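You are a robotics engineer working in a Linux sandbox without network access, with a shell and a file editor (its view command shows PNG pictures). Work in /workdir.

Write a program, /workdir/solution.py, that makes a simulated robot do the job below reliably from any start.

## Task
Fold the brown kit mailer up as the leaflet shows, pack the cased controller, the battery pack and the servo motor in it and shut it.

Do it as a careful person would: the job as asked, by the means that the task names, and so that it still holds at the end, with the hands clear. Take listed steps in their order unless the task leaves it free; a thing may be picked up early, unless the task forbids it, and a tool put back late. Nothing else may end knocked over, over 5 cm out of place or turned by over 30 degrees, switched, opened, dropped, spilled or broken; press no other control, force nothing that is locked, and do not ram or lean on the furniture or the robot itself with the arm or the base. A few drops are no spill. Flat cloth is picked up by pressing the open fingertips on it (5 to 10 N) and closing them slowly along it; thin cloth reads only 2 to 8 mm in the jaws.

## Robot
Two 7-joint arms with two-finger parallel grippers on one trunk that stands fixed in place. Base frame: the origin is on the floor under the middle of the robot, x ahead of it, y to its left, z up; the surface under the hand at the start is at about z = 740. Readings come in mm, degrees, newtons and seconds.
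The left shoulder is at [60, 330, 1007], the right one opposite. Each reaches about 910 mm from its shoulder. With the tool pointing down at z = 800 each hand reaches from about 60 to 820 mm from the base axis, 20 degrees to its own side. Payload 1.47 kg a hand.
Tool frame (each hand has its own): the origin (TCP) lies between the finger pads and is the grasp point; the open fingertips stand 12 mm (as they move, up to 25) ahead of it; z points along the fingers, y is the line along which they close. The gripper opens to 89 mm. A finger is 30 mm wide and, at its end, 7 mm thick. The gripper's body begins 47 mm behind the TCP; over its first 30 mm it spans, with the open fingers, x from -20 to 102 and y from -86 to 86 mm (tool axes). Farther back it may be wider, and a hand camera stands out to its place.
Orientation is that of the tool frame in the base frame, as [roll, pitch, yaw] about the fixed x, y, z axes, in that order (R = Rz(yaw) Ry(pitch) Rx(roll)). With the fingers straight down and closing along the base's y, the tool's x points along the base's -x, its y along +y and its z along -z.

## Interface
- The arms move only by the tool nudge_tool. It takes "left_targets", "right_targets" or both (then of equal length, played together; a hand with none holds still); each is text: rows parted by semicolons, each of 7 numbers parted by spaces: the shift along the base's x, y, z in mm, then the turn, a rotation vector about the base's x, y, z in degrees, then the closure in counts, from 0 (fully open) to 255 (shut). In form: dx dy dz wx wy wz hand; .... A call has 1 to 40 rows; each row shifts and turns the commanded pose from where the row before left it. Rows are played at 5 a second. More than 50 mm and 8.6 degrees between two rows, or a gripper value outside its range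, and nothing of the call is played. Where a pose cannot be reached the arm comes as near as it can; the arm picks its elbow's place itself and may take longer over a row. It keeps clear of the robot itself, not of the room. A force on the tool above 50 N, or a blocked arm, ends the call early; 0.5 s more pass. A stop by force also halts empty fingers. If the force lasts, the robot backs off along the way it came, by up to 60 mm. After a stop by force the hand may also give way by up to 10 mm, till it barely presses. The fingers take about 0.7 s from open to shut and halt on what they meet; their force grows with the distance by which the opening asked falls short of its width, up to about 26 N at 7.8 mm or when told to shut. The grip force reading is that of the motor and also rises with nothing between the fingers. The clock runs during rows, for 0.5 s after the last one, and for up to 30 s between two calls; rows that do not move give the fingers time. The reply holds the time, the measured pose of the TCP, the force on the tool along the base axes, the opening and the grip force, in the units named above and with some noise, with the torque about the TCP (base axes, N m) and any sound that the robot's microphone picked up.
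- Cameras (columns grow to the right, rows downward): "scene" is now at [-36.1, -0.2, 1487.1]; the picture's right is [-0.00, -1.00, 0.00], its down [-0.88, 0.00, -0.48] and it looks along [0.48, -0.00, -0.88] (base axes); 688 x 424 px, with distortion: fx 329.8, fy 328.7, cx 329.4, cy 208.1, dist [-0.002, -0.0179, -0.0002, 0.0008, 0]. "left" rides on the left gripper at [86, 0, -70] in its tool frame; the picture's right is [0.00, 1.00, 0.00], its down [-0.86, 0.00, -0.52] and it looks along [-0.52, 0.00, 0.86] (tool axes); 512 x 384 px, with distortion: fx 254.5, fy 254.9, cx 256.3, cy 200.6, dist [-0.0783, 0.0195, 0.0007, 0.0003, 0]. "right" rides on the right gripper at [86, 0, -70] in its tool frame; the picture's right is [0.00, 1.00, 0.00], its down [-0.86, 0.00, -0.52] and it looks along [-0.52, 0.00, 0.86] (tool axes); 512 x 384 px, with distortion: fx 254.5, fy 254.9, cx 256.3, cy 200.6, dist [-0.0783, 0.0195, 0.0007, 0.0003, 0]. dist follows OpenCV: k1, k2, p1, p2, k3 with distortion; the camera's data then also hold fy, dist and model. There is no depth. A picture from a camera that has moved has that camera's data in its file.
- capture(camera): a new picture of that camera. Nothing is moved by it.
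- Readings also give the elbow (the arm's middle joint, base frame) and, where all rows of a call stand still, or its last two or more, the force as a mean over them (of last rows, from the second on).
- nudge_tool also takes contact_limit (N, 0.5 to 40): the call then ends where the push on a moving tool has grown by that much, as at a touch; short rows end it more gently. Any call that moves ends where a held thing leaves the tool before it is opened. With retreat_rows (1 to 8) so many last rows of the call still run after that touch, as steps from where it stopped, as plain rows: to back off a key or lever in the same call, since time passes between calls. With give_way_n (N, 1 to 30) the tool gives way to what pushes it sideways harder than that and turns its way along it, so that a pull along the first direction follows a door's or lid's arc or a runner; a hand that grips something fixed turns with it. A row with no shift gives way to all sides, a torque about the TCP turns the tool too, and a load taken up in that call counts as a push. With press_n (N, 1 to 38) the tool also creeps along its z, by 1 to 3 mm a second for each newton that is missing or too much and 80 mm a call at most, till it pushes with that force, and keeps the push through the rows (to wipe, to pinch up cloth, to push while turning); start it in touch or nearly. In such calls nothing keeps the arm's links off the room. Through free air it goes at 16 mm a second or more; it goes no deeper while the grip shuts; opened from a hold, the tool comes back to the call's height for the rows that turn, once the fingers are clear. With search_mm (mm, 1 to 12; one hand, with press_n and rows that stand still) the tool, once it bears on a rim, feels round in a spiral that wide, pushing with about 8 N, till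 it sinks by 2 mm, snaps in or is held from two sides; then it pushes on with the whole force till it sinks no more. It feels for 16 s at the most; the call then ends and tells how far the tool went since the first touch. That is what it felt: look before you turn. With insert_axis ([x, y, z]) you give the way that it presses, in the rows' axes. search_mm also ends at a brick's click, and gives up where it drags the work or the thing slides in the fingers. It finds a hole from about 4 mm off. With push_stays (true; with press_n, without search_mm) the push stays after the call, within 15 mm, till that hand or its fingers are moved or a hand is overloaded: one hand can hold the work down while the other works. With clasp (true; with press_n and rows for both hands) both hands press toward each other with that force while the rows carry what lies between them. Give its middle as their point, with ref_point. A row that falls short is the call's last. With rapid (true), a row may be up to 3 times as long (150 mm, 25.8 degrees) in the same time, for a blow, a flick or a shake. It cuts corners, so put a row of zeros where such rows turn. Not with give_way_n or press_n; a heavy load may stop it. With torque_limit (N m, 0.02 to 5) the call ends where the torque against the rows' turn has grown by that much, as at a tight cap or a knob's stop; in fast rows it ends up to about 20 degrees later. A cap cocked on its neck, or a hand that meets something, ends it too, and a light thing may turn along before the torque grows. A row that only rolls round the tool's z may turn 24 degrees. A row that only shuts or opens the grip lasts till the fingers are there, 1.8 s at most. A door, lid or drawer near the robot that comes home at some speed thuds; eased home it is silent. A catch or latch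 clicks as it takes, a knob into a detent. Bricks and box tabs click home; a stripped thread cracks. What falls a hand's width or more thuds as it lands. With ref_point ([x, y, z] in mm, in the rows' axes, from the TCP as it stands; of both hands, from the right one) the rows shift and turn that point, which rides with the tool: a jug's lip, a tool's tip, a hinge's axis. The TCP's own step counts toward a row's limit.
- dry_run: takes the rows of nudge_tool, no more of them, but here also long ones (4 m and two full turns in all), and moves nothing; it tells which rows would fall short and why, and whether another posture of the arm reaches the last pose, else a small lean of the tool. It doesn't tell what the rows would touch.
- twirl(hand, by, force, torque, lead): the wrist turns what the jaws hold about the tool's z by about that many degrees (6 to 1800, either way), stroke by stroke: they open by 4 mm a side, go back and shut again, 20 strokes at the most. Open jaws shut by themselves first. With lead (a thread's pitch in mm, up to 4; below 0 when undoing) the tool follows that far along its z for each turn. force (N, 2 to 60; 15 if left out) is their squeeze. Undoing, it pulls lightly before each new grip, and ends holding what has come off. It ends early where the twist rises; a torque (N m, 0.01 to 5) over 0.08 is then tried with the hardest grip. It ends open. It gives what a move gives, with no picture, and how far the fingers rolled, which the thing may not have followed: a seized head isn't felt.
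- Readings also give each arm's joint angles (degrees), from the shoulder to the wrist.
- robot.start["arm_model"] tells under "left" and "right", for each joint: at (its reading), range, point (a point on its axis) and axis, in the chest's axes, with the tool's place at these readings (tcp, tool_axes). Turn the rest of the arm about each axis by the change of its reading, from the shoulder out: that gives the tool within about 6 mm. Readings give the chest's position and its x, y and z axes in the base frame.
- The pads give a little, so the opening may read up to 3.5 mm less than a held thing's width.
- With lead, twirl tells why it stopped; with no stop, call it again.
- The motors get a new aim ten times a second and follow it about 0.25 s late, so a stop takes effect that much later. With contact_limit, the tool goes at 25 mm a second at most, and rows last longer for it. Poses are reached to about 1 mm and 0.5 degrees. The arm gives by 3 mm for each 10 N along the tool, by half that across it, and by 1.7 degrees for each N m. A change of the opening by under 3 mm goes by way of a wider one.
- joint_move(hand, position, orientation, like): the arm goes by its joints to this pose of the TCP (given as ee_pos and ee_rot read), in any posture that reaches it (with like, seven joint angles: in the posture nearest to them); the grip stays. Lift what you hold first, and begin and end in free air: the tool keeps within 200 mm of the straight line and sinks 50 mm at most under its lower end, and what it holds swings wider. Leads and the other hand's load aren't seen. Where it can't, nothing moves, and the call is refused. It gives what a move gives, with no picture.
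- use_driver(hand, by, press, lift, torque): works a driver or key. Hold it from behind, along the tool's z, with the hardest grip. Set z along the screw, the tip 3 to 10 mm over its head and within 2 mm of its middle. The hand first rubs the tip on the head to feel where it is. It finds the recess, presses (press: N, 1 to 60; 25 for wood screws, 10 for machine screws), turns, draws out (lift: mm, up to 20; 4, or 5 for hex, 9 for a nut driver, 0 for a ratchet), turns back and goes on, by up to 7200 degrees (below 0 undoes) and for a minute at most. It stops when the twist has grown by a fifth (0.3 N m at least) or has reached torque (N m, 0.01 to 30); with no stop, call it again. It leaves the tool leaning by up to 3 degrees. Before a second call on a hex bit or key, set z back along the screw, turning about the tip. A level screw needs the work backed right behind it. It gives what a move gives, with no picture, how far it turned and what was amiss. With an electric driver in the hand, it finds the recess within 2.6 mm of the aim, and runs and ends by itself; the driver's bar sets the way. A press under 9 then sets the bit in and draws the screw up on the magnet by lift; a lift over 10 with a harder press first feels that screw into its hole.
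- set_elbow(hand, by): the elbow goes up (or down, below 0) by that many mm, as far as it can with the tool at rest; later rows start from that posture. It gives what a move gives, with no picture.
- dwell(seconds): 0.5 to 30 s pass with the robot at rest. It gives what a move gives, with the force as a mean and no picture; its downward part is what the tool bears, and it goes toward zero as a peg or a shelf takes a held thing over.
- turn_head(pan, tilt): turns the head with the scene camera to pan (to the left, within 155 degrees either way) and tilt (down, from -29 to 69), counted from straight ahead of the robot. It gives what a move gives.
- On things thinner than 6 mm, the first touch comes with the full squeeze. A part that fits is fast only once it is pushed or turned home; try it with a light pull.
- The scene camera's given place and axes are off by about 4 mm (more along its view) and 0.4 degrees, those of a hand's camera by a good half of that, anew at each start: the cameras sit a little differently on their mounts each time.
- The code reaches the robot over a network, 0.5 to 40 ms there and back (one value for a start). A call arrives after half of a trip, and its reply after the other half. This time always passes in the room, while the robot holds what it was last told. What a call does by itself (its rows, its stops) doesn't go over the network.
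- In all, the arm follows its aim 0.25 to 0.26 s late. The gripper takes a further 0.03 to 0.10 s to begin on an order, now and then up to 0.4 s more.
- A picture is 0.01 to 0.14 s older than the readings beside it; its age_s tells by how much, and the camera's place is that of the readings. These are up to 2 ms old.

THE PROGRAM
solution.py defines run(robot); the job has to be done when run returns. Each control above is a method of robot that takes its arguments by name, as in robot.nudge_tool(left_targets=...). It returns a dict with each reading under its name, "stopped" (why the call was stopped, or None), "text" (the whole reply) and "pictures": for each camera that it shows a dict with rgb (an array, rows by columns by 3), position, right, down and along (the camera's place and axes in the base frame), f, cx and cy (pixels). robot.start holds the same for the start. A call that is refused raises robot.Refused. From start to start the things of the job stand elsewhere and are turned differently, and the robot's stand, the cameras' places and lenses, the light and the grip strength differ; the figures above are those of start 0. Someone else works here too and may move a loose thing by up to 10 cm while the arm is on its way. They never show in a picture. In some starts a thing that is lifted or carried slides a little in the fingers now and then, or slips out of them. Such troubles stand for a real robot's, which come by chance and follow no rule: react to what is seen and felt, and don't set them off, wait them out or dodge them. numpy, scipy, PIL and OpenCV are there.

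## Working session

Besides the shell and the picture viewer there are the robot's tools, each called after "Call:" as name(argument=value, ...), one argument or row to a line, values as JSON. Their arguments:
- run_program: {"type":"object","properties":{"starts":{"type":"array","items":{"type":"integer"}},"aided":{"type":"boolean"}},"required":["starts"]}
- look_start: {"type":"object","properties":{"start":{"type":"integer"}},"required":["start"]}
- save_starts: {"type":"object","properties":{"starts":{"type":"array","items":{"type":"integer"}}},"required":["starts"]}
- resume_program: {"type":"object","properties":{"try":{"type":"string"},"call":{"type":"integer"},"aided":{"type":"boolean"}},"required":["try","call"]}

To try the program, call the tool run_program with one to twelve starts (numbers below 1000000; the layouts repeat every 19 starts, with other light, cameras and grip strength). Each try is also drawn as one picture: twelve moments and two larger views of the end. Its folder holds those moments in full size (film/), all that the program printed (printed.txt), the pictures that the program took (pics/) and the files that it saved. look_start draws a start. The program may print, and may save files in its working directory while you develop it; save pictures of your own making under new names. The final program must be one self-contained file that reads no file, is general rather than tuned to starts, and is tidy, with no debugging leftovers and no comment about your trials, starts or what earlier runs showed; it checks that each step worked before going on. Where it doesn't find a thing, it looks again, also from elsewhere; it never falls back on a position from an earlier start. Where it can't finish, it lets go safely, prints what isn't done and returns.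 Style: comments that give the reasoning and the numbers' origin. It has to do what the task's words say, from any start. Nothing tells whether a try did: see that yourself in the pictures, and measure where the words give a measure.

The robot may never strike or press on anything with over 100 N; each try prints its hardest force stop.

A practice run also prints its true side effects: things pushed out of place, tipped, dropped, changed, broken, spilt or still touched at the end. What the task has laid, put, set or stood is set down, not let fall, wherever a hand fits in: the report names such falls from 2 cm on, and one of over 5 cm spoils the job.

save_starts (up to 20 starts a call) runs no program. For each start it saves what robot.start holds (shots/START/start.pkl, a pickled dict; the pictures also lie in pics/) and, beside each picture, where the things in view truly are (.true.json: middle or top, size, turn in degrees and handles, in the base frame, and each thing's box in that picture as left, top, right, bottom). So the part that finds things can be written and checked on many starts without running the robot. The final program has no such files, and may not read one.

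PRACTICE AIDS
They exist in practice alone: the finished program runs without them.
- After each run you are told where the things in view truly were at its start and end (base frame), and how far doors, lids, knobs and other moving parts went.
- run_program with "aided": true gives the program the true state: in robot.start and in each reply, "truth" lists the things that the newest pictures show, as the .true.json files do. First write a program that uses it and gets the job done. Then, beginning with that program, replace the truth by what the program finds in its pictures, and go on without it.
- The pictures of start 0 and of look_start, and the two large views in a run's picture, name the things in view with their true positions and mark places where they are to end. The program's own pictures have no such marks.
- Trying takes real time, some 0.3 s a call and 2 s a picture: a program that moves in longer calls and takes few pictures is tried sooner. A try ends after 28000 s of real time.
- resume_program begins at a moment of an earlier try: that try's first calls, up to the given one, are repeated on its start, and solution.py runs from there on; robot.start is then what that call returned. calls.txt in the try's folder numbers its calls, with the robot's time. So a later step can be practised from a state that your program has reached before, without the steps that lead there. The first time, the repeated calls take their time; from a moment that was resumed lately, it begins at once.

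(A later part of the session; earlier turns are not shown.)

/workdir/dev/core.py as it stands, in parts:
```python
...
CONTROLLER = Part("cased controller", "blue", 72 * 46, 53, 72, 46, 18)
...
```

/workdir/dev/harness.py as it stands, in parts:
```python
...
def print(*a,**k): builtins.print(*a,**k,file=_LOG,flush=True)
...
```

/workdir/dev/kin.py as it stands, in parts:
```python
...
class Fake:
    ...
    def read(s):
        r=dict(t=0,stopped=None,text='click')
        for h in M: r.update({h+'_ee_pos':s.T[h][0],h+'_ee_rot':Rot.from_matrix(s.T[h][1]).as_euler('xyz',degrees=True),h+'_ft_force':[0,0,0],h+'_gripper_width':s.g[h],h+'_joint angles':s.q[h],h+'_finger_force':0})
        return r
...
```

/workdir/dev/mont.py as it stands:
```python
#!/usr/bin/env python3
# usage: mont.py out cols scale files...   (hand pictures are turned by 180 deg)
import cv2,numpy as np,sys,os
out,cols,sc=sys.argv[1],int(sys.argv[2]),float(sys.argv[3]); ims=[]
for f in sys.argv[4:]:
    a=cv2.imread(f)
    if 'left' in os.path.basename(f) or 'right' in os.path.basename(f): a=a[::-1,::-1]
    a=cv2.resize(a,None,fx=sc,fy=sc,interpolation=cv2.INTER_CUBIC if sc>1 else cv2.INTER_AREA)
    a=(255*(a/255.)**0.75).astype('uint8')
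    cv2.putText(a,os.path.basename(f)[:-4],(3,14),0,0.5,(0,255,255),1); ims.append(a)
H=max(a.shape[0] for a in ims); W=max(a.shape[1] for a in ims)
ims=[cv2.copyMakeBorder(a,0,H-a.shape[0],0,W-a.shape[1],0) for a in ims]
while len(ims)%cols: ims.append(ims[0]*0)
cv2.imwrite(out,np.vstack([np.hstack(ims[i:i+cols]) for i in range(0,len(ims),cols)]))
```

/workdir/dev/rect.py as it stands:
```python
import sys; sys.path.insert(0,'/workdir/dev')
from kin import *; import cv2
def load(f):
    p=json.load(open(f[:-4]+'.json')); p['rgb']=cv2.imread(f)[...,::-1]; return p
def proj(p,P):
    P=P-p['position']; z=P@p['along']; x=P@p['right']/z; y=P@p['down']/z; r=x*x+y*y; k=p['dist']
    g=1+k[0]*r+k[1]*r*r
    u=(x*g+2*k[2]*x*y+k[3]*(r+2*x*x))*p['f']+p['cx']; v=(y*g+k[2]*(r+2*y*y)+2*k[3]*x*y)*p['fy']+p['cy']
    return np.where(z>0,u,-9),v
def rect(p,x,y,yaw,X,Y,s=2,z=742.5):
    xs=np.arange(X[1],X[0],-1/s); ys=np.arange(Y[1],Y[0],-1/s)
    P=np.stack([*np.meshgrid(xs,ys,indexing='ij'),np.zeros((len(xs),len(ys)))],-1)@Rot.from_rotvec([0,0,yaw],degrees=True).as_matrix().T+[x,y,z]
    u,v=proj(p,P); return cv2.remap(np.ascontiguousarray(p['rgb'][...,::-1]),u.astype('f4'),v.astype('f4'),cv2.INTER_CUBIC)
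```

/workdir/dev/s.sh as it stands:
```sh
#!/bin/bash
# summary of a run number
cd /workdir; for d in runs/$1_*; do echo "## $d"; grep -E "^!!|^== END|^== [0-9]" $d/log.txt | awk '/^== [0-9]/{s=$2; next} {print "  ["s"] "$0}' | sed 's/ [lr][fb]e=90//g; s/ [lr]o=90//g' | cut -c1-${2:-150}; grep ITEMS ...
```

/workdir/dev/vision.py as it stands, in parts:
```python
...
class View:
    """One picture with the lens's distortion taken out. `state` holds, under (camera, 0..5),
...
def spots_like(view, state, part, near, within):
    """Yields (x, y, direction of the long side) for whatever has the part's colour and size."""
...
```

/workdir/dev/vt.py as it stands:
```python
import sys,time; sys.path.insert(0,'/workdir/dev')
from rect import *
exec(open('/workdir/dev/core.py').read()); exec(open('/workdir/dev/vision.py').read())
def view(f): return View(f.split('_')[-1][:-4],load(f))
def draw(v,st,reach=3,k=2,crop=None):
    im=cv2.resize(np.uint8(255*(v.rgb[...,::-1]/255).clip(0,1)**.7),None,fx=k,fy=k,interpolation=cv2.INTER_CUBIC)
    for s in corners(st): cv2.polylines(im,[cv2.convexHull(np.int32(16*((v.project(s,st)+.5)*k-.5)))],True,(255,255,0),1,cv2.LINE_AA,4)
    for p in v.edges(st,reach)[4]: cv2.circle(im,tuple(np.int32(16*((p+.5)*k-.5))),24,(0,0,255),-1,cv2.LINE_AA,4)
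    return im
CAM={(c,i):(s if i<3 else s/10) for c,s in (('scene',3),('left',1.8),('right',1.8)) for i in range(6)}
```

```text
truly, parts that move: brown kit mailer right back ear turns from 90 (shut) to 0 (open) degrees: 0 at the start, -1.2 to 141.1 on the way, 89.5 at the end; brown kit mailer right lid wing turns from 90 (shut) to 0 (open) degrees: 0 at the start, 0 to 160.4 on the way, 90.2 at the end; brown kit mailer right outer wall turns from 90 (shut) to 0 (open) degrees: -0 at the start, -0 to 90.4 on the way, 89.6 at the end; brown kit mailer right wall top turns from 90 (shut) to 0 (open) degrees: 0 at the start, 0 to 92.4 on the way, 80.9 at the end; brown kit mailer left inner wall turns from 90 (shut) to 0 (open) degrees: 0 at the start, 0 to 110.3 on the way, 96.1 at the end; brown kit mailer back wall turns from 90 (shut) to 0 (open) degrees: -0 at the start, -0 to 140.5 on the way, 91.2 at the end; brown kit mailer right inner wall turns from 90 (shut) to 0 (open) degrees: 0 at the start, 0 to 110.6 on the way, 98.3 at the end; brown kit mailer lid turns from 90 (shut) to 0 (open) degrees: -0 at the start, -2.5 to 91.2 on the way, 91.2 at the end

start 10: the program ran to its end; ended at 755 s after 326 calls; force stops 0; side effects: none; picture: runs/058_start10/film.png
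truly, at the start (base frame, mm): brown kit mailer middle [358.0, 37.0, 741.0], turned -61.0 degrees; cased controller middle [415.0, -284.0, 749.0], turned -52.0 degrees; brown kit mailer inside top [362.0, 39.0, 743.0], turned -61.0 degrees; battery pack middle [422.0, 346.0, 748.0], turned -71.0 degrees; servo motor middle [318.0, 326.0, 750.0], turned 54.0 degrees; brown kit mailer right wall top middle [441.0, -113.0, 741.0], turned to 0.0 degrees (shut 90.0, open 0.0); brown kit mailer right outer wall middle [424.0, -82.0, 741.0], turned to -0.0 degrees (shut 90.0, open 0.0); brown kit mailer right inner wall middle [458.0, -144.0, 741.0], turned to 0.0 degrees (shut 90.0, open 0.0); brown kit mailer right back ear middle [495.0, -30.0, 741.0], turned to 0.0 degrees (shut 90.0, open 0.0); brown kit mailer right front ear middle [342.0, -115.0, 741.0], turned to -0.0 degrees (shut 90.0, open 0.0); brown kit mailer right lid wing middle [569.0, 21.0, 741.0], turned to 0.0 degrees (shut 90.0, open 0.0); brown kit mailer back wall middle [437.0, 80.0, 741.0], turned to -0.0 degrees (shut 90.0, open 0.0); brown kit mailer front wall middle [281.0, -6.0, 741.0], turned to 0.0 degrees (shut 90.0, open 0.0); brown kit mailer left back ear middle [375.0, 189.0, 741.0], turned to 0.0 degrees (shut 90.0, open 0.0); brown kit mailer left lid wing middle [457.0, 224.0, 741.0], turned to 0.0 degrees (shut 90.0, open 0.0); brown kit mailer lid middle [513.0, 122.0, 741.0], turned to -0.0 degrees (shut 90.0, open 0.0)
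truly, at the end (base frame, mm): brown kit mailer right wall top middle [420.0, -102.0, 807.0], turned to 82.1 degrees (shut 90.0, open 0.0); brown kit mailer left wall top middle [423.0, 99.0, 807.0], turned to 83.0 degrees (shut 90.0, open 0.0); brown kit mailer right lid wing middle [421.0, -94.0, 780.0], turned to 89.4 degrees (shut 90.0, open 0.0); brown kit mailer left lid wing middle [424.0, 91.0, 780.0], turned to 89.1 degrees (shut 90.0, open 0.0); brown kit mailer right outer wall middle [420.0, -105.0, 774.0], turned to 89.6 degrees (shut 90.0, open 0.0); brown kit mailer right inner wall middle [420.0, -98.0, 775.0], turned to 97.2 degrees (shut 90.0, open 0.0); brown kit mailer left outer wall middle [423.0, 102.0, 774.0], turned to 89.6 degrees (shut 90.0, open 0.0); brown kit mailer left inner wall middle [423.0, 95.0, 775.0], turned to 96.3 degrees (shut 90.0, open 0.0); brown kit mailer lid middle [422.0, -2.0, 804.0], turned to 91.2 degrees (shut 90.0, open 0.0); brown kit mailer back wall middle [478.0, -3.0, 774.0], turned to 91.2 degrees (shut 90.0, open 0.0); brown kit mailer front wall middle [365.0, -1.0, 774.0], turned to 89.2 degrees (shut 90.0, open 0.0); leaflet middle [795.0, 59.0, 873.0], turned -88.0 degrees
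truly, parts that move: brown kit mailer right wall top turns from 90 (shut) to 0 (open) degrees: 0 at the start, -0.3 to 94.7 on the way, 82.1 at the end; brown kit mailer right outer wall turns from 90 (shut) to 0 (open) degrees: -0 at the start, -0 to 90.4 on the way, 89.6 at the end; brown kit mailer right inner wall turns from 90 (shut) to 0 (open) degrees: 0 at the start, 0 to 110.1 on the way, 97.2 at the end; brown kit mailer right back ear turns from 90 (shut) to 0 (open) degrees: 0 at the start, -10.4 to 144.1 on the way, 89.5 at the end; brown kit mailer right front ear turns from 90 (shut) to 0 (open) degrees: -0 at the start, -23.5 to 148.2 on the way, 89.5 at the end; brown kit mailer right lid wing turns from 90 (shut) to 0 (open) degrees: 0 at the start, -0.3 to 158.7 on the way, 89.4 at the end; brown kit mailer back wall turns from 90 (shut) to 0 (open) degrees: -0 at the start, -0 to 141.1 on the way, 91.2 at the end; brown kit mailer front wall turns from 90 (shut) to 0 (open) degrees: 0 at the start, -0.7 to 146.8 on the way, 89.2 at the end

start 11: the program ran to its end; ended at 770 s after 332 calls; force stops 0; side effects: none; picture: runs/058_start11/film.png
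truly, at the start (base frame, mm): brown kit mailer middle [482.0, -14.0, 741.0], turned -133.0 degrees; cased controller middle [489.0, -306.0, 749.0], turned -115.0 degrees; brown kit mailer inside top [485.0, -17.0, 743.0], turned -133.0 degrees; battery pack middle [672.0, 344.0, 748.0], turned 48.0 degrees; servo motor middle [369.0, 240.0, 750.0], turned -122.0 degrees; brown kit mailer right back ear middle [461.0, -165.0, 741.0], turned to 0.0 degrees (shut 90.0, open 0.0); brown kit mailer right outer wall middle [389.0, -113.0, 741.0], turned to -0.0 degrees (shut 90.0, open 0.0); brown kit mailer right wall top middle [365.0, -140.0, 741.0], turned to 0.0 degrees (shut 90.0, open 0.0); brown kit mailer right inner wall middle [341.0, -166.0, 741.0], turned to 0.0 degrees (shut 90.0, open 0.0); brown kit mailer right lid wing middle [532.0, -219.0, 741.0], turned to 0.0 degrees (shut 90.0, open 0.0); brown kit mailer left front ear middle [503.0, 137.0, 741.0], turned to -0.0 degrees (shut 90.0, open 0.0); brown kit mailer back wall middle [547.0, -75.0, 741.0], turned to -0.0 degrees (shut 90.0, open 0.0); brown kit mailer right front ear middle [332.0, -46.0, 741.0], turned to -0.0 degrees (shut 90.0, open 0.0); brown kit mailer lid middle [611.0, -134.0, 741.0], turned to -0.0 degrees (shut 90.0, open 0.0); brown kit mailer front wall middle [417.0, 47.0, 741.0], turned to 0.0 degrees (shut 90.0, open 0.0); brown kit mailer left outer wall middle [574.0, 86.0, 741.0], turned to -0.0 degrees (shut 90.0, open 0.0)
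truly, at the end (base frame, mm): brown kit mailer right wall top middle [424.0, -102.0, 807.0], turned to 80.9 degrees (shut 90.0, open 0.0); brown kit mailer left wall top middle [431.0, 99.0, 807.0], turned to 83.0 degrees (shut 90.0, open 0.0); brown kit mailer right lid wing middle [426.0, -93.0, 780.0], turned to 90.5 degrees (shut 90.0, open 0.0); brown kit mailer left lid wing middle [432.0, 91.0, 780.0], turned to 89.1 degrees (shut 90.0, open 0.0); brown kit mailer right outer wall middle [424.0, -105.0, 774.0], turned to 89.6 degrees (shut 90.0, open 0.0); brown kit mailer left outer wall middle [431.0, 102.0, 774.0], turned to 89.6 degrees (shut 90.0, open 0.0); brown kit mailer right inner wall middle [425.0, -98.0, 776.0], turned to 98.4 degrees (shut 90.0, open 0.0); brown kit mailer left inner wall middle [431.0, 95.0, 775.0], turned to 96.3 degrees (shut 90.0, open 0.0); brown kit mailer lid middle [428.0, -1.0, 804.0], turned to 91.2 degrees (shut 90.0, open 0.0); brown kit mailer back wall middle [483.0, -3.0, 774.0], turned to 91.2 degrees (shut 90.0, open 0.0); brown kit mailer front wall middle [371.0, 0.0, 774.0], turned to 89.2 degrees (shut 90.0, open 0.0)
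truly, parts that move: brown kit mailer right back ear turns from 90 (shut) to 0 (open) degrees: 0 at the start, -1 to 145.2 on the way, 89.5 at the end; brown kit mailer right outer wall turns from 90 (shut) to 0 (open) degrees: -0 at the start, -0.1 to 90.4 on the way, 89.6 at the end; brown kit mailer right wall top turns from 90 (shut) to 0 (open) degrees: 0 at the start, 0 to 91.5 on the way, 80.9 at the end; brown kit mailer right inner wall turns from 90 (shut) to 0 (open) degrees: 0 at the start, 0 to 111 on the way, 98.4 at the end; brown kit mailer right lid wing turns from 90 (shut) to 0 (open) degrees: 0 at the start, 0 to 160.8 on the way, 90.5 at the end; brown kit mailer left front ear turns from 90 (shut) to 0 (open) degrees: -0 at the start, -22 to 147.3 on the way, 89.5 at the end; brown kit mailer back wall turns from 90 (shut) to 0 (open) degrees: -0 at the start, -0 to 138.5 on the way, 91.2 at the end; brown kit mailer right front ear turns from 90 (shut) to 0 (open) degrees: -0 at the start, -22 to 147.3 on the way, 89.5 at the end

start 12: the program ran to its end; ended at 630 s after 295 calls; force stops 0; side effects: none; picture: runs/058_start12/film.png
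truly, at the start (base frame, mm): brown kit mailer middle [418.0, -117.0, 741.0], turned -79.0 degrees; cased controller middle [359.0, -392.0, 749.0], turned 35.0 degrees; brown kit mailer inside top [422.0, -116.0, 743.0], turned -79.0 degrees; battery pack middle [457.0, 275.0, 748.0], turned -53.0 degrees; servo motor middle [543.0, 129.0, 750.0], turned 158.0 degrees; brown kit mailer right outer wall middle [444.0, -250.0, 741.0], turned to -0.0 degrees (shut 90.0, open 0.0); brown kit mailer right wall top middle [451.0, -286.0, 741.0], turned to 0.0 degrees (shut 90.0, open 0.0); brown kit mailer right back ear middle [528.0, -223.0, 741.0], turned to 0.0 degrees (shut 90.0, open 0.0); brown kit mailer right inner wall middle [458.0, -320.0, 741.0], turned to 0.0 degrees (shut 90.0, open 0.0); brown kit mailer left inner wall middle [378.0, 86.0, 741.0], turned to 0.0 degrees (shut 90.0, open 0.0); brown kit mailer right front ear middle [356.0, -257.0, 741.0], turned to -0.0 degrees (shut 90.0, open 0.0); brown kit mailer right lid wing middle [613.0, -197.0, 741.0], turned to 0.0 degrees (shut 90.0, open 0.0); brown kit mailer back wall middle [505.0, -100.0, 741.0], turned to -0.0 degrees (shut 90.0, open 0.0); brown kit mailer left wall top middle [385.0, 52.0, 741.0], turned to 0.0 degrees (shut 90.0, open 0.0); brown kit mailer left back ear middle [480.0, 23.0, 741.0], turned to 0.0 degrees (shut 90.0, open 0.0); brown kit mailer left outer wall middle [392.0, 16.0, 741.0], turned to -0.0 degrees (shut 90.0, open 0.0)
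truly, at the end (base frame, mm): brown kit mailer middle [440.0, 3.0, 741.0], turned -91.0 degrees; cased controller middle [359.0, -392.0, 749.0], turned 35.0 degrees; brown kit mailer inside top [444.0, 3.0, 743.0], turned -91.0 degrees; battery pack middle [461.0, 360.0, 748.0], turned -54.0 degrees; servo motor middle [581.0, 359.0, 750.0], turned 158.0 degrees; brown kit mailer left lid wing middle [499.0, 118.0, 862.0], turned to 0.5 degrees (shut 90.0, open 0.0); brown kit mailer tuck flap middle [497.0, 2.0, 945.0], turned to 1.4 degrees (shut 90.0, open 0.0); brown kit mailer left wall top middle [441.0, 103.0, 807.0], turned to 81.7 degrees (shut 90.0, open 0.0); brown kit mailer lid middle [498.0, 2.0, 861.0], turned to 1.3 degrees (shut 90.0, open 0.0); brown kit mailer left outer wall middle [441.0, 106.0, 774.0], turned to 89.6 degrees (shut 90.0, open 0.0); brown kit mailer left inner wall middle [441.0, 99.0, 776.0], turned to 97.6 degrees (shut 90.0, open 0.0); brown kit mailer back wall middle [497.0, 2.0, 774.0], turned to 88.6 degrees (shut 90.0, open 0.0); brown kit mailer front wall middle [383.0, 4.0, 774.0], turned to 89.3 degrees (shut 90.0, open 0.0); brown kit mailer right lid wing middle [497.0, -114.0, 862.0], turned to -0.7 degrees (shut 90.0, open 0.0); brown kit mailer right wall top middle [438.0, -97.0, 807.0], turned to 81.6 degrees (shut 90.0, open 0.0); brown kit mailer right inner wall middle [438.0, -94.0, 776.0], turned to 97.7 degrees (shut 90.0, open 0.0)
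truly, parts that move: brown kit mailer right outer wall turns from 90 (shut) to 0 (open) degrees: -0 at the start, -0.1 to 90.4 on the way, 89.6 at the end; brown kit mailer right wall top turns from 90 (shut) to 0 (open) degrees: 0 at the start, -0.3 to 92.2 on the way, 81.6 at the end; brown kit mailer right back ear turns from 90 (shut) to 0 (open) degrees: 0 at the start, -7.7 to 144.7 on the way, 89.5 at the end; brown kit mailer right inner wall turns from 90 (shut) to 0 (open) degrees: 0 at the start, 0 to 111.2 on the way, 97.7 at the end; brown kit mailer left inner wall turns from 90 (shut) to 0 (open) degrees: 0 at the start, 0 to 111.3 on the way, 97.6 at the end; brown kit mailer right front ear turns from 90 (shut) to 0 (open) degrees: -0 at the start, -22.5 to 148 on the way, 89.5 at the end; brown kit mailer right lid wing turns from 90 (shut) to 0 (open) degrees: 0 at the start, -0.9 to 0.2 on the way, -0.7 at the end; brown kit mailer back wall turns from 90 (shut) to 0 (open) degrees: -0 at the start, -0 to 139.8 on the way, 88.6 at the end

start 13: the program ran to its end; ended at 748 s after 322 calls; force stops 1, the hardest at 50 N; side effects: none; picture: runs/058_start13/film.png
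truly, at the start (base frame, mm): brown kit mailer middle [431.0, 148.0, 741.0], turned -114.0 degrees; cased controller middle [354.0, -233.0, 749.0], turned -44.0 degrees; brown kit mailer inside top [435.0, 146.0, 743.0], turned -114.0 degrees; battery pack middle [567.0, 425.0, 748.0], turned -60.0 degrees; servo motor middle [406.0, 395.0, 750.0], turned 119.0 degrees; brown kit mailer right back ear middle [459.0, -2.0, 741.0], turned to 0.0 degrees (shut 90.0, open 0.0); brown kit mailer right lid wing middle [544.0, -31.0, 741.0], turned to 0.0 degrees (shut 90.0, open 0.0); brown kit mailer right wall top middle [360.0, -8.0, 741.0], turned to 0.0 degrees (shut 90.0, open 0.0); brown kit mailer right outer wall middle [375.0, 24.0, 741.0], turned to -0.0 degrees (shut 90.0, open 0.0); brown kit mailer left inner wall middle [516.0, 337.0, 741.0], turned to 0.0 degrees (shut 90.0, open 0.0); brown kit mailer right inner wall middle [345.0, -41.0, 741.0], turned to 0.0 degrees (shut 90.0, open 0.0); brown kit mailer left wall top middle [502.0, 305.0, 741.0], turned to 0.0 degrees (shut 90.0, open 0.0); brown kit mailer left front ear middle [403.0, 298.0, 741.0], turned to -0.0 degrees (shut 90.0, open 0.0); brown kit mailer back wall middle [512.0, 111.0, 741.0], turned to -0.0 degrees (shut 90.0, open 0.0); brown kit mailer left outer wall middle [487.0, 272.0, 741.0], turned to -0.0 degrees (shut 90.0, open 0.0); brown kit mailer lid middle [592.0, 75.0, 741.0], turned to -0.0 degrees (shut 90.0, open 0.0)
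truly, at the end (base frame, mm): brown kit mailer right wall top middle [421.0, -101.0, 807.0], turned to 84.2 degrees (shut 90.0, open 0.0); brown kit mailer left wall top middle [424.0, 99.0, 807.0], turned to 83.1 degrees (shut 90.0, open 0.0); brown kit mailer right lid wing middle [422.0, -93.0, 780.0], turned to 89.4 degrees (shut 90.0, open 0.0); brown kit mailer left lid wing middle [425.0, 91.0, 780.0], turned to 89.1 degrees (shut 90.0, open 0.0); brown kit mailer right outer wall middle [421.0, -104.0, 774.0], turned to 89.6 degrees (shut 90.0, open 0.0); brown kit mailer left outer wall middle [424.0, 103.0, 774.0], turned to 89.6 degrees (shut 90.0, open 0.0); brown kit mailer right inner wall middle [421.0, -97.0, 775.0], turned to 95.2 degrees (shut 90.0, open 0.0); brown kit mailer left inner wall middle [424.0, 95.0, 775.0], turned to 96.2 degrees (shut 90.0, open 0.0); brown kit mailer lid middle [423.0, -1.0, 804.0], turned to 91.2 degrees (shut 90.0, open 0.0); brown kit mailer back wall middle [478.0, -2.0, 774.0], turned to 91.2 degrees (shut 90.0, open 0.0); brown kit mailer front wall middle [365.0, 0.0, 774.0], turned to 89.2 degrees (shut 90.0, open 0.0); leaflet middle [819.0, 68.0, 873.0], turned -95.0 degrees
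truly, parts that move: brown kit mailer right back ear turns from 90 (shut) to 0 (open) degrees: 0 at the start, -1.4 to 141.4 on the way, 89.5 at the end; brown kit mailer right lid wing turns from 90 (shut) to 0 (open) degrees: 0 at the start, -0.1 to 158.3 on the way, 89.4 at the end; brown kit mailer right wall top turns from 90 (shut) to 0 (open) degrees: 0 at the start, 0 to 97.6 on the way, 84.2 at the end; brown kit mailer right outer wall turns from 90 (shut) to 0 (open) degrees: -0 at the start, -0.1 to 90.4 on the way, 89.6 at the end; brown kit mailer left inner wall turns from 90 (shut) to 0 (open) degrees: 0 at the start, 0 to 110.5 on the way, 96.2 at the end; brown kit mailer right inner wall turns from 90 (shut) to 0 (open) degrees: 0 at the start, 0 to 109.2 on the way, 95.2 at the end; brown kit mailer left wall top turns from 90 (shut) to 0 (open) degrees: 0 at the start, -0.4 to 98.1 on the way, 83.1 at the end; brown kit mailer left front ear turns from 90 (shut) to 0 (open) degrees: -0 at the start, -23.8 to 147.6 on the way, 89.5 at the end

start 15: the program ran to its end; ended at 750 s after 326 calls; force stops 0; side effects: none; picture: runs/058_start15/film.png
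truly, at the start (base frame, mm): brown kit mailer middle [368.0, -137.0, 741.0], turned -51.0 degrees; cased controller middle [388.0, -467.0, 749.0], turned -106.0 degrees; brown kit mailer inside top [371.0, -134.0, 743.0], turned -51.0 degrees; battery pack middle [537.0, 191.0, 748.0], turned 120.0 degrees; servo motor middle [393.0, 175.0, 750.0], turned -39.0 degrees; brown kit mailer left back ear middle [357.0, 15.0, 741.0], turned to 0.0 degrees (shut 90.0, open 0.0); brown kit mailer left lid wing middle [431.0, 64.0, 741.0], turned to 0.0 degrees (shut 90.0, open 0.0); brown kit mailer right outer wall middle [454.0, -242.0, 741.0], turned to -0.0 degrees (shut 90.0, open 0.0); brown kit mailer right front ear middle [379.0, -289.0, 741.0], turned to -0.0 degrees (shut 90.0, open 0.0); brown kit mailer right wall top middle [476.0, -270.0, 741.0], turned to 0.0 degrees (shut 90.0, open 0.0); brown kit mailer front wall middle [299.0, -193.0, 741.0], turned to 0.0 degrees (shut 90.0, open 0.0); brown kit mailer right inner wall middle [498.0, -298.0, 741.0], turned to 0.0 degrees (shut 90.0, open 0.0); brown kit mailer right back ear middle [515.0, -179.0, 741.0], turned to 0.0 degrees (shut 90.0, open 0.0); brown kit mailer back wall middle [437.0, -81.0, 741.0], turned to -0.0 degrees (shut 90.0, open 0.0); brown kit mailer left outer wall middle [282.0, -32.0, 741.0], turned to -0.0 degrees (shut 90.0, open 0.0); brown kit mailer lid middle [504.0, -26.0, 741.0], turned to -0.0 degrees (shut 90.0, open 0.0)
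truly, at the end (base frame, mm): brown kit mailer left wall top middle [422.0, 101.0, 807.0], turned to 84.1 degrees (shut 90.0, open 0.0); brown kit mailer right wall top middle [423.0, -99.0, 807.0], turned to 83.3 degrees (shut 90.0, open 0.0); brown kit mailer left lid wing middle [423.0, 93.0, 780.0], turned to 89.1 degrees (shut 90.0, open 0.0); brown kit mailer right lid wing middle [424.0, -92.0, 780.0], turned to 89.1 degrees (shut 90.0, open 0.0); brown kit mailer left outer wall middle [422.0, 104.0, 774.0], turned to 89.6 degrees (shut 90.0, open 0.0); brown kit mailer left inner wall middle [422.0, 97.0, 775.0], turned to 95.3 degrees (shut 90.0, open 0.0); brown kit mailer right outer wall middle [423.0, -103.0, 774.0], turned to 89.6 degrees (shut 90.0, open 0.0); brown kit mailer right inner wall middle [423.0, -96.0, 775.0], turned to 96.0 degrees (shut 90.0, open 0.0); brown kit mailer lid middle [423.0, 1.0, 804.0], turned to 91.1 degrees (shut 90.0, open 0.0); brown kit mailer back wall middle [478.0, 1.0, 774.0], turned to 91.2 degrees (shut 90.0, open 0.0); brown kit mailer front wall middle [366.0, 0.0, 774.0], turned to 89.1 degrees (shut 90.0, open 0.0); leaflet middle [772.0, -202.0, 873.0], turned -91.0 degrees
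truly, parts that move: brown kit mailer left back ear turns from 90 (shut) to 0 (open) degrees: 0 at the start, -1.1 to 141.8 on the way, 89.5 at the end; brown kit mailer left lid wing turns from 90 (shut) to 0 (open) degrees: 0 at the start, -1.4 to 157.8 on the way, 89.1 at the end; brown kit mailer right outer wall turns from 90 (shut) to 0 (open) degrees: -0 at the start, -0 to 90.4 on the way, 89.6 at the end; brown kit mailer right front ear turns from 90 (shut) to 0 (open) degrees: -0 at the start, -27.3 to 150.7 on the way, 89.5 at the end; brown kit mailer right wall top turns from 90 (shut) to 0 (open) degrees: 0 at the start, -0.3 to 98.7 on the way, 83.3 at the end; brown kit mailer front wall turns from 90 (shut) to 0 (open) degrees: 0 at the start, -0.9 to 148 on the way, 89.1 at the end; brown kit mailer right inner wall turns from 90 (shut) to 0 (open) degrees: 0 at the start, 0 to 109.1 on the way, 96 at the end; brown kit mailer right back ear turns from 90 (shut) to 0 (open) degrees: 0 at the start, -9.5 to 135.6 on the way, 89.5 at the end

start 16: the program ran to its end; ended at 622 s after 296 calls; force stops 0; side effects: none; picture: runs/058_start16/film.png
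truly, at the start (base frame, mm): brown kit mailer middle [516.0, -49.0, 741.0], turned -126.0 degrees; cased controller middle [474.0, -307.0, 749.0], turned 171.0 degrees; brown kit mailer inside top [519.0, -51.0, 743.0], turned -126.0 degrees; battery pack middle [588.0, 271.0, 748.0], turned 63.0 degrees; servo motor middle [736.0, 134.0, 750.0], turned 50.0 degrees; brown kit mailer right back ear middle [514.0, -202.0, 741.0], turned to 0.0 degrees (shut 90.0, open 0.0); brown kit mailer right lid wing middle [592.0, -246.0, 741.0], turned to 0.0 degrees (shut 90.0, open 0.0); brown kit mailer right wall top middle [416.0, -188.0, 741.0], turned to 0.0 degrees (shut 90.0, open 0.0); brown kit mailer right outer wall middle [437.0, -159.0, 741.0], turned to -0.0 degrees (shut 90.0, open 0.0); brown kit mailer right inner wall middle [395.0, -217.0, 741.0], turned to 0.0 degrees (shut 90.0, open 0.0); brown kit mailer back wall middle [589.0, -101.0, 741.0], turned to -0.0 degrees (shut 90.0, open 0.0); brown kit mailer lid middle [659.0, -152.0, 741.0], turned to -0.0 degrees (shut 90.0, open 0.0); brown kit mailer right front ear middle [372.0, -99.0, 741.0], turned to -0.0 degrees (shut 90.0, open 0.0); brown kit mailer left front ear middle [518.0, 104.0, 741.0], turned to -0.0 degrees (shut 90.0, open 0.0); brown kit mailer tuck flap middle [727.0, -201.0, 741.0], turned to -0.0 degrees (shut 90.0, open 0.0); brown kit mailer front wall middle [444.0, 3.0, 741.0], turned to 0.0 degrees (shut 90.0, open 0.0)
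truly, at the end (base frame, mm): brown kit mailer middle [440.0, 1.0, 741.0], turned -91.0 degrees; cased controller middle [480.0, -361.0, 749.0], turned 172.0 degrees; brown kit mailer inside top [444.0, 0.0, 743.0], turned -91.0 degrees; battery pack middle [580.0, 360.0, 748.0], turned 64.0 degrees; servo motor middle [458.0, 363.0, 750.0], turned 50.0 degrees; brown kit mailer tuck flap middle [498.0, -1.0, 945.0], turned to 1.5 degrees (shut 90.0, open 0.0); brown kit mailer left lid wing middle [501.0, 115.0, 862.0], turned to -0.3 degrees (shut 90.0, open 0.0); brown kit mailer lid middle [498.0, -1.0, 861.0], turned to 1.2 degrees (shut 90.0, open 0.0); brown kit mailer left wall top middle [442.0, 101.0, 807.0], turned to 80.5 degrees (shut 90.0, open 0.0); brown kit mailer left outer wall middle [442.0, 104.0, 774.0], turned to 89.6 degrees (shut 90.0, open 0.0); brown kit mailer left inner wall middle [442.0, 97.0, 776.0], turned to 98.8 degrees (shut 90.0, open 0.0); brown kit mailer back wall middle [497.0, -1.0, 774.0], turned to 88.5 degrees (shut 90.0, open 0.0); brown kit mailer right lid wing middle [495.0, -117.0, 862.0], turned to 0.2 degrees (shut 90.0, open 0.0); brown kit mailer front wall middle [383.0, 2.0, 774.0], turned to 89.0 degrees (shut 90.0, open 0.0); brown kit mailer right wall top middle [437.0, -100.0, 807.0], turned to 80.7 degrees (shut 90.0, open 0.0)
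truly, parts that move: brown kit mailer right back ear turns from 90 (shut) to 0 (open) degrees: 0 at the start, -1 to 141.4 on the way, 89.5 at the end; brown kit mailer right lid wing turns from 90 (shut) to 0 (open) degrees: 0 at the start, 0 to 7.7 on the way, 0.2 at the end; brown kit mailer right wall top turns from 90 (shut) to 0 (open) degrees: 0 at the start, 0 to 89.6 on the way, 80.7 at the end; brown kit mailer right outer wall turns from 90 (shut) to 0 (open) degrees: -0 at the start, -0 to 90.4 on the way, 89.6 at the end; brown kit mailer right inner wall turns from 90 (shut) to 0 (open) degrees: 0 at the start, 0 to 112.6 on the way, 98.6 at the end; brown kit mailer back wall turns from 90 (shut) to 0 (open) degrees: -0 at the start, -0 to 139.8 on the way, 88.5 at the end; brown kit mailer lid turns from 90 (shut) to 0 (open) degrees: -0 at the start, -0.5 to 6.9 on the way, 1.2 at the end; brown kit mailer right front ear turns from 90 (shut) to 0 (open) degrees: -0 at the start, -23.8 to 144.7 on the way, 89.5 at the end

start 17: the program ran to its end; ended at 742 s after 321 calls; force stops 0; side effects: none; picture: runs/058_start17/film.png
truly, at the start (base frame, mm): brown kit mailer middle [372.0, 33.0, 741.0], turned -100.0 degrees; cased controller middle [495.0, -227.0, 749.0], turned -53.0 degrees; brown kit mailer inside top [376.0, 32.0, 743.0], turned -100.0 degrees; battery pack middle [534.0, 271.0, 748.0], turned 158.0 degrees; servo motor middle [388.0, 348.0, 750.0], turned -162.0 degrees; brown kit mailer right outer wall middle [350.0, -101.0, 741.0], turned to -0.0 degrees (shut 90.0, open 0.0); brown kit mailer right wall top middle [344.0, -136.0, 741.0], turned to 0.0 degrees (shut 90.0, open 0.0); brown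 kit mailer right inner wall middle [338.0, -171.0, 741.0], turned to 0.0 degrees (shut 90.0, open 0.0); brown kit mailer right back ear middle [438.0, -105.0, 741.0], turned to 0.0 degrees (shut 90.0, open 0.0); brown kit mailer left inner wall middle [406.0, 237.0, 741.0], turned to 0.0 degrees (shut 90.0, open 0.0); brown kit mailer left wall top middle [401.0, 203.0, 741.0], turned to 0.0 degrees (shut 90.0, open 0.0); brown kit mailer right front ear middle [265.0, -76.0, 741.0], turned to -0.0 degrees (shut 90.0, open 0.0); brown kit mailer left outer wall middle [395.0, 167.0, 741.0], turned to -0.0 degrees (shut 90.0, open 0.0); brown kit mailer left front ear middle [306.0, 171.0, 741.0], turned to -0.0 degrees (shut 90.0, open 0.0); brown kit mailer right lid wing middle [527.0, -111.0, 741.0], turned to 0.0 degrees (shut 90.0, open 0.0); brown kit mailer back wall middle [460.0, 18.0, 741.0], turned to -0.0 degrees (shut 90.0, open 0.0)
truly, at the end (base frame, mm): brown kit mailer left wall top middle [424.0, 101.0, 807.0], turned to 82.5 degrees (shut 90.0, open 0.0); brown kit mailer right wall top middle [422.0, -99.0, 807.0], turned to 81.3 degrees (shut 90.0, open 0.0); brown kit mailer left lid wing middle [425.0, 93.0, 780.0], turned to 89.1 degrees (shut 90.0, open 0.0); brown kit mailer right lid wing middle [423.0, -91.0, 780.0], turned to 90.4 degrees (shut 90.0, open 0.0); brown kit mailer left outer wall middle [424.0, 104.0, 774.0], turned to 89.6 degrees (shut 90.0, open 0.0); brown kit mailer right outer wall middle [422.0, -103.0, 774.0], turned to 89.6 degrees (shut 90.0, open 0.0); brown kit mailer left inner wall middle [424.0, 97.0, 775.0], turned to 96.8 degrees (shut 90.0, open 0.0); brown kit mailer right inner wall middle [422.0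, -96.0, 776.0], turned to 98.0 degrees (shut 90.0, open 0.0); brown kit mailer lid middle [423.0, 1.0, 804.0], turned to 91.2 degrees (shut 90.0, open 0.0); brown kit mailer back wall middle [479.0, 0.0, 774.0], turned to 91.2 degrees (shut 90.0, open 0.0); brown kit mailer front wall middle [366.0, 1.0, 774.0], turned to 89.2 degrees (shut 90.0, open 0.0); leaflet middle [772.0, 18.0, 873.0], turned -93.0 degrees
truly, parts that move: brown kit mailer right outer wall turns from 90 (shut) to 0 (open) degrees: -0 at the start, -0 to 90.4 on the way, 89.6 at the end; brown kit mailer right wall top turns from 90 (shut) to 0 (open) degrees: 0 at the start, 0 to 92.6 on the way, 81.3 at the end; brown kit mailer right inner wall turns from 90 (shut) to 0 (open) degrees: 0 at the start, 0 to 111 on the way, 98 at the end; brown kit mailer right back ear turns from 90 (shut) to 0 (open) degrees: 0 at the start, -1.2 to 144.6 on the way, 89.5 at the end; brown kit mailer left inner wall turns from 90 (shut) to 0 (open) degrees: 0 at the start, 0 to 110.1 on the way, 96.8 at the end; brown kit mailer left wall top turns from 90 (shut) to 0 (open) degrees: 0 at the start, -0.3 to 98.2 on the way, 82.5 at the end; brown kit mailer right front ear turns from 90 (shut) to 0 (open) degrees: -0 at the start, -22.6 to 147.6 on the way, 89.5 at the end; brown kit mailer left outer wall turns from 90 (shut) to 0 (open) degrees: -0 at the start, -0 to 90.4 on the way, 89.6 at the end

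start 18: the program ran to its end; ended at 749 s after 328 calls; force stops 0; side effects: none; picture: runs/058_start18/film.png
truly, at the start (base frame, mm): brown kit mailer middle [375.0, -40.0, 741.0], turned -67.0 degrees; cased controller middle [472.0, -384.0, 749.0], turned -87.0 degrees; brown kit mailer inside top [379.0, -38.0, 743.0], turned -67.0 degrees; battery pack middle [417.0, 220.0, 748.0], turned 174.0 degrees; servo motor middle [465.0, 320.0, 750.0], turned -175.0 degrees; brown kit mailer right wall top middle [443.0, -198.0, 741.0], turned to 0.0 degrees (shut 90.0, open 0.0); brown kit mailer right outer wall middle [429.0, -165.0, 741.0], turned to -0.0 degrees (shut 90.0, open 0.0); brown kit mailer right inner wall middle [457.0, -230.0, 741.0], turned to 0.0 degrees (shut 90.0, open 0.0); brown kit mailer right front ear middle [344.0, -189.0, 741.0], turned to -0.0 degrees (shut 90.0, open 0.0); brown kit mailer right back ear middle [505.0, -120.0, 741.0], turned to 0.0 degrees (shut 90.0, open 0.0); brown kit mailer left back ear middle [406.0, 110.0, 741.0], turned to 0.0 degrees (shut 90.0, open 0.0); brown kit mailer left lid wing middle [491.0, 136.0, 741.0], turned to 0.0 degrees (shut 90.0, open 0.0); brown kit mailer left inner wall middle [293.0, 150.0, 741.0], turned to 0.0 degrees (shut 90.0, open 0.0); brown kit mailer left wall top middle [307.0, 118.0, 741.0], turned to 0.0 degrees (shut 90.0, open 0.0); brown kit mailer front wall middle [293.0, -75.0, 741.0], turned to 0.0 degrees (shut 90.0, open 0.0); brown kit mailer left outer wall middle [321.0, 85.0, 741.0], turned to -0.0 degrees (shut 90.0, open 0.0)
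truly, at the end (base frame, mm): brown kit mailer right wall top middle [426.0, -101.0, 807.0], turned to 80.9 degrees (shut 90.0, open 0.0); brown kit mailer left wall top middle [426.0, 100.0, 807.0], turned to 81.7 degrees (shut 90.0, open 0.0); brown kit mailer left lid wing middle [427.0, 92.0, 780.0], turned to 89.1 degrees (shut 90.0, open 0.0); brown kit mailer right outer wall middle [426.0, -104.0, 774.0], turned to 89.6 degrees (shut 90.0, open 0.0); brown kit mailer left outer wall middle [426.0, 103.0, 774.0], turned to 89.6 degrees (shut 90.0, open 0.0); brown kit mailer right inner wall middle [426.0, -97.0, 776.0], turned to 98.4 degrees (shut 90.0, open 0.0); brown kit mailer left inner wall middle [426.0, 96.0, 776.0], turned to 97.6 degrees (shut 90.0, open 0.0); brown kit mailer lid middle [426.0, 0.0, 804.0], turned to 91.2 degrees (shut 90.0, open 0.0); brown kit mailer back wall middle [482.0, 0.0, 774.0], turned to 91.2 degrees (shut 90.0, open 0.0); brown kit mailer front wall middle [369.0, -1.0, 774.0], turned to 89.2 degrees (shut 90.0, open 0.0); leaflet middle [804.0, -162.0, 873.0], turned -103.0 degrees
truly, parts that move: brown kit mailer right wall top turns from 90 (shut) to 0 (open) degrees: 0 at the start, -0.3 to 90.5 on the way, 80.9 at the end; brown kit mailer right outer wall turns from 90 (shut) to 0 (open) degrees: -0 at the start, -0 to 90.4 on the way, 89.6 at the end; brown kit mailer right inner wall turns from 90 (shut) to 0 (open) degrees: 0 at the start, 0 to 111.8 on the way, 98.4 at the end; brown kit mailer right front ear turns from 90 (shut) to 0 (open) degrees: -0 at the start, -22 to 146.5 on the way, 89.5 at the end; brown kit mailer right back ear turns from 90 (shut) to 0 (open) degrees: 0 at the start,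 -8.7 to 143.3 on the way, 89.5 at the end; brown kit mailer left back ear turns from 90 (shut) to 0 (open) degrees: 0 at the start, -1.2 to 142 on the way, 89.5 at the end; brown kit mailer left lid wing turns from 90 (shut) to 0 (open) degrees: 0 at the start, 0 to 157.4 on the way, 89.1 at the end; brown kit mailer left inner wall turns from 90 (shut) to 0 (open) degrees: 0 at the start, 0 to 111.4 on the way, 97.6 at the end
```

```bash
cd /workdir; dev/s.sh 058 130
```

```text
## runs/058_start10
  [14] == END F=89 B=91 lid=91 tk=88 lt=83 li=96 rt=82 ri=97 lw=89 rw=89 box(422 -2 741 y-1 t0)
ITEMS b(2 -56 12) y179 t0 g(-0 58 11) y-2 t0 y(3 -2 13) y178 t0
## runs/058_start11
  [14] == END F=89 B=91 lid=91 tk=88 lt=83 li=96 rt=81 ri=98 lw=89 rw=90 box(428 -1 741 y-2 t0)
ITEMS b(-2 -63 12) y180 t0 g(-2 59 11) y178 t0 y(2 -3 13) y-2 t0
## runs/058_start12
  [8] !! TROUBLE the fingers have missed the cased controller
  [8] !! TROUBLE the fingers have missed the cased controller
  [8] !! TROUBLE the fingers have missed the cased controller
  [8] !! TROUBLE the fingers have missed the cased controller
  [8] !! TROUBLE the fingers have missed the cased controller
  [8] !! GAVE UP pack the cased controller
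ITEMS b(-110 -259 9) y35 t0 g(133 460 8) y-54 t0 y(251 436 10) y158 t0
## runs/058_start13
  [10] !! TROUBLE stopped in row 3 (left hand): the force on the tool passed its limit at 50 N (the readings are from after the 
  [14] == END F=89 B=91 lid=91 tk=88 lt=83 li=96 rt=84 ri=95 lw=89 rw=89 box(422 -1 741 y-1 t0)
ITEMS b(-2 -59 12) y178 t0 g(0 55 11) y179 t0 y(0 -3 13) y-1 t0
## runs/058_start15
  [14] == END F=89 B=91 lid=91 tk=89 lt=84 li=95 rt=83 ri=96 lw=89 rw=89 box(423 1 741 y0 t0)
ITEMS b(0 -59 12) y-177 t0 g(-3 54 11) y1 t0 y(-2 -4 13) y-179 t0
## runs/058_start16
  [8] !! TROUBLE the fingers have missed the cased controller
  [8] !! TROUBLE the fingers have missed the cased controller
  [8] !! TROUBLE the fingers have missed the cased controller
  [8] !! TROUBLE the fingers have missed the cased controller
  [8] !! TROUBLE a pose is out of reach
  [8] !! TROUBLE a pose is out of reach
  [8] !! GAVE UP pack the cased controller
ITEMS b(154 -274 9) y172 t0 g(-189 369 8) y64 t0 y(-289 299 10) y50 t0
## runs/058_start17
  [14] == END F=89 B=91 lid=91 tk=88 lt=82 li=97 rt=81 ri=98 lw=89 rw=90 box(423 1 741 y0 t0)
ITEMS b(-1 -57 12) y179 t0 g(0 56 11) y0 t0 y(-1 -2 13) y-1 t0
## runs/058_start18
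  [14] == END F=89 B=91 lid=91 tk=88 lt=82 li=98 rt=81 ri=98 lw=89 rw=90 box(426 0 741 y0 t0)
ITEMS b(-5 -60 12) y180 t0 g(-3 58 11) y-1 t0 y(-1 -4 13) y-1 t0
## runs/058_start19
  [14] == END F=89 B=91 lid=91 tk=88 lt=82 li=97 rt=82 ri=98 lw=89 rw=89 box(425 2 741 y-1 t0)
ITEMS b(-1 -63 12) y0 t0 g(1 58 11) y-1 t0 y(-1 -3 13) y-2 t0
## runs/058_start8
  [14] == END F=89 B=91 lid=91 tk=88 lt=84 li=95 rt=81 ri=98 lw=89 rw=90 box(427 1 741 y0 t0)
ITEMS b(-2 -65 12) y180 t0 g(2 58 11) y179 t0 y(2 -5 13) y179 t0
## runs/058_start9
  [14] == END F=89 B=91 lid=91 tk=88 lt=83 li=96 rt=81 ri=98 lw=89 rw=90 box(424 1 741 y0 t0)
ITEMS b(1 -63 12) y-180 t0 g(-2 59 11) y0 t0 y(-2 -4 13) y0 t0
```

```bash
cd /workdir; for s in 12 16; do awk '/^== 8/{f=1} f' runs/058_start$s/log.txt | head -5 | cut -c1-100; grep -B1 -E "^== 8" runs/058_start$s/log.txt | head -1 | sed 's/ [lr][fb]e=[0-9]*//g; s/ [lr][oti]=[0-9]*//g';  awk '/^== 8/{f=1} f' runs/058_start$s/log.txt | grep SEEN | sed 's/ [lr][fb]e=[0-9]*//g; s/ [lr][oti]=[0-9]*//g' | head -4; done; grep -B3 -A3 TROUBLE runs/058_start13/log.txt | cut -c1-150; for s in 12 16; do n=$(awk '/^== 8/{f=1} f' runs/058_start$s/log.txt | sed -n 2p | cut -d' ' -f1); echo runs/058_start$s/s$((n+1)).png runs/058_start$s/s$((n-1)).png; done | xargs python3 dev/mont.py /tmp/m.png 2 0.7
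```

```text
== 8 pack the cased controller call 203
204 t488 pick_up r(4 1 80) F 
206 t490 pick_up r(3 -1 35) F 
207 t491 pick_up r(6 -1 9) F 
209 t493 pick_up r(5 -2 80) F 
203 SEEN F=90 B=88 lid=3 box(439.8 2.7 y-0.7 t-0) mis0.000 | TRUE F=89 B=89 lid=1 tk=1 box(440 3 741 y-1 t0)
222 SEEN F=89 B=88 box(440.1 2.8 y-0.7 t-0) mis0.000 | TRUE F=89 B=89 lid=1 tk=1 box(440 3 741 y-1 t0)
243 SEEN F=90 B=88 box(439.9 2.8 y-0.7 t-0) mis0.000 | TRUE F=89 B=89 lid=1 tk=1 box(440 3 741 y-1 t0)
262 SEEN F=90 B=88 lid=3 box(440.0 2.9 y-0.8 t-0) mis0.000 | TRUE F=89 B=89 lid=1 tk=1 box(440 3 741 y-1 t0)
283 SEEN F=90 B=88 box(440.0 2.8 y-0.7 t-0) mis0.000 | TRUE F=89 B=89 lid=1 tk=1 box(440 3 741 y-1 t0)
== 8 pack the cased controller call 212
213 t500 pick_up r(4 1 79) F 
215 t502 pick_up r(5 -0 34) F 
216 t503 pick_up r(5 -1 9) F 
218 t505 pick_up r(5 -0 80) F 
212 SEEN F=89 B=88 lid=3 box(440.2 -0.0 y-1.4 t-0) mis0.000 | TRUE F=89 B=88 tk=2 box(440 1 741 y-1 t0)
233 SEEN F=89 B=88 lid=3 box(440.1 -0.1 y-1.4 t0) mis0.000 | TRUE F=89 B=88 tk=2 box(440 1 741 y-1 t0)
254 SEEN F=89 B=88 box(440.3 -0.1 y-1.4 t-0) mis0.000 | TRUE F=89 B=88 tk=2 box(440 1 741 y-1 t0)
275 SEEN F=89 B=88 lid=3 box(440.0 -0.1 y-1.3 t0) mis0.000 | TRUE F=89 B=88 tk=2 box(440 1 741 y-1 t0)
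231 t545 pick_up l(4 -1 83) F 
233 t546 pick_up l(4 -0 38) F 
234 t548 pick_up l(4 1 14) F(0.7 -1.3 0.5) 
!! TROUBLE stopped in row 3 (left hand): the force on the tool passed its limit at 50 N (the readings are from after the 
236 t549 pick_up l(4 1 16) F(-0.6 -0.9 7.7) w42.3  row 3 (left hand): the force on the tool passed its limit at 50 
237 t551 let_go l(-31 379 105) F 
238 t554 let_go r(20 -194 288) F 
```

View /tmp/m.png

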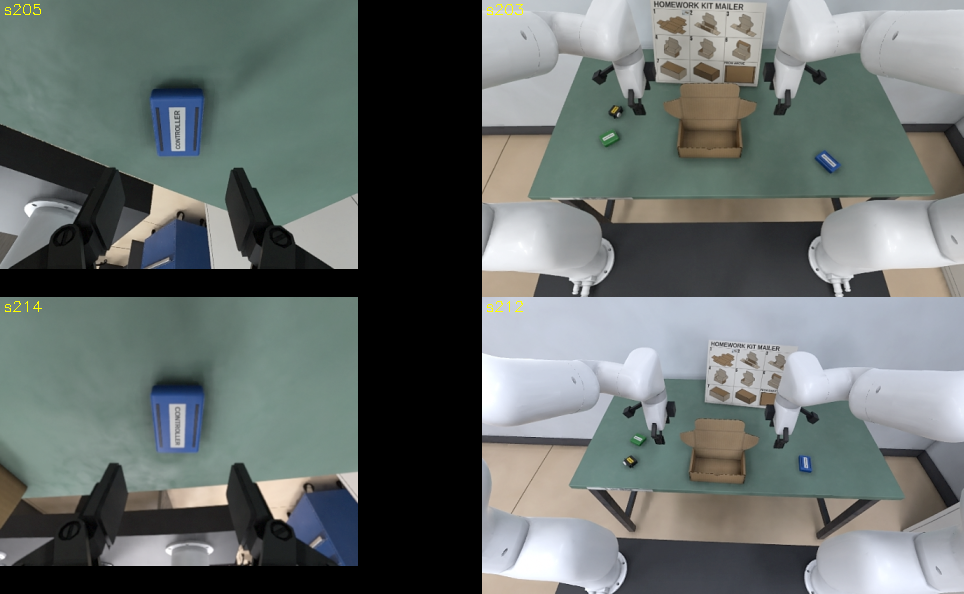

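```bash
cd /workdir; cat > dev/pk.py <<'E'
exec(open('/workdir/dev/vt.py').read())
import json,glob,re
def ld(f):
    p=json.load(open(f+'.json')); p['rgb']=cv2.imread(f+'.png')[...,::-1]; return View(p['camera'],p)
E
cat > /tmp/t.py <<'E'
exec(open('/workdir/dev/pk.py').read())
ims=[]
for f,c in [('058_start12/s208',(359,-392)),('058_start16/s217',(480,-361))]:
    v=ld('runs/'+f); print(list(spots_like(v,{},CONTROLLER,c,180))); red,green,blue=np.moveaxis(v.rgb+8,2,0)
    m=(blue > 1.35 * green) & (blue > 1.8 * red)
    im=np.uint8(v.rgb).copy(); ims.append(im[150:384,126:386].copy()); im[m]=(255,0,0); ims.append(im[150:384,126:386])
ims.append(np.uint8(ld('runs/058_start13/s235').rgb)[150:384,126:386])
cv2.imwrite('/tmp/m.png',np.hstack(ims)[...,::-1])
E
python3 /tmp/t.py; grep -B2 -A1 "out of reach" runs/058_start16/log.txt | cut -c1-170 | head -8
```

```text
[array([ 268.6, -439. ,   32. ]), array([ 352.2, -392.7,   34. ])]
[array([ 327.2, -522.2,   30. ]), array([ 476. , -359.2,  172. ])]
292 t615 let_go l(18 196 288) F 
293 t617 let_go r(-560 -1028 171) F 
!! TROUBLE a pose is out of reach
294 t618 inspect l(18 195 287) F r(-559 -1027 181) F(-0.9 0.1 -1.4)  right hand out of reach, approached as far as the arm can: row 1 (row 1: the arm is stretched; short 
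295 t620 let_go l(17 197 380) F 
!! TROUBLE a pose is out of reach
296 t622 let_go r(-559 -1024 202) F  right hand out of reach, approached as far as the arm can: row 5 (row 5: the arm is stretched; short by 18.0 mm and 0.0 degrees)
!! GAVE UP pack the cased controller
```

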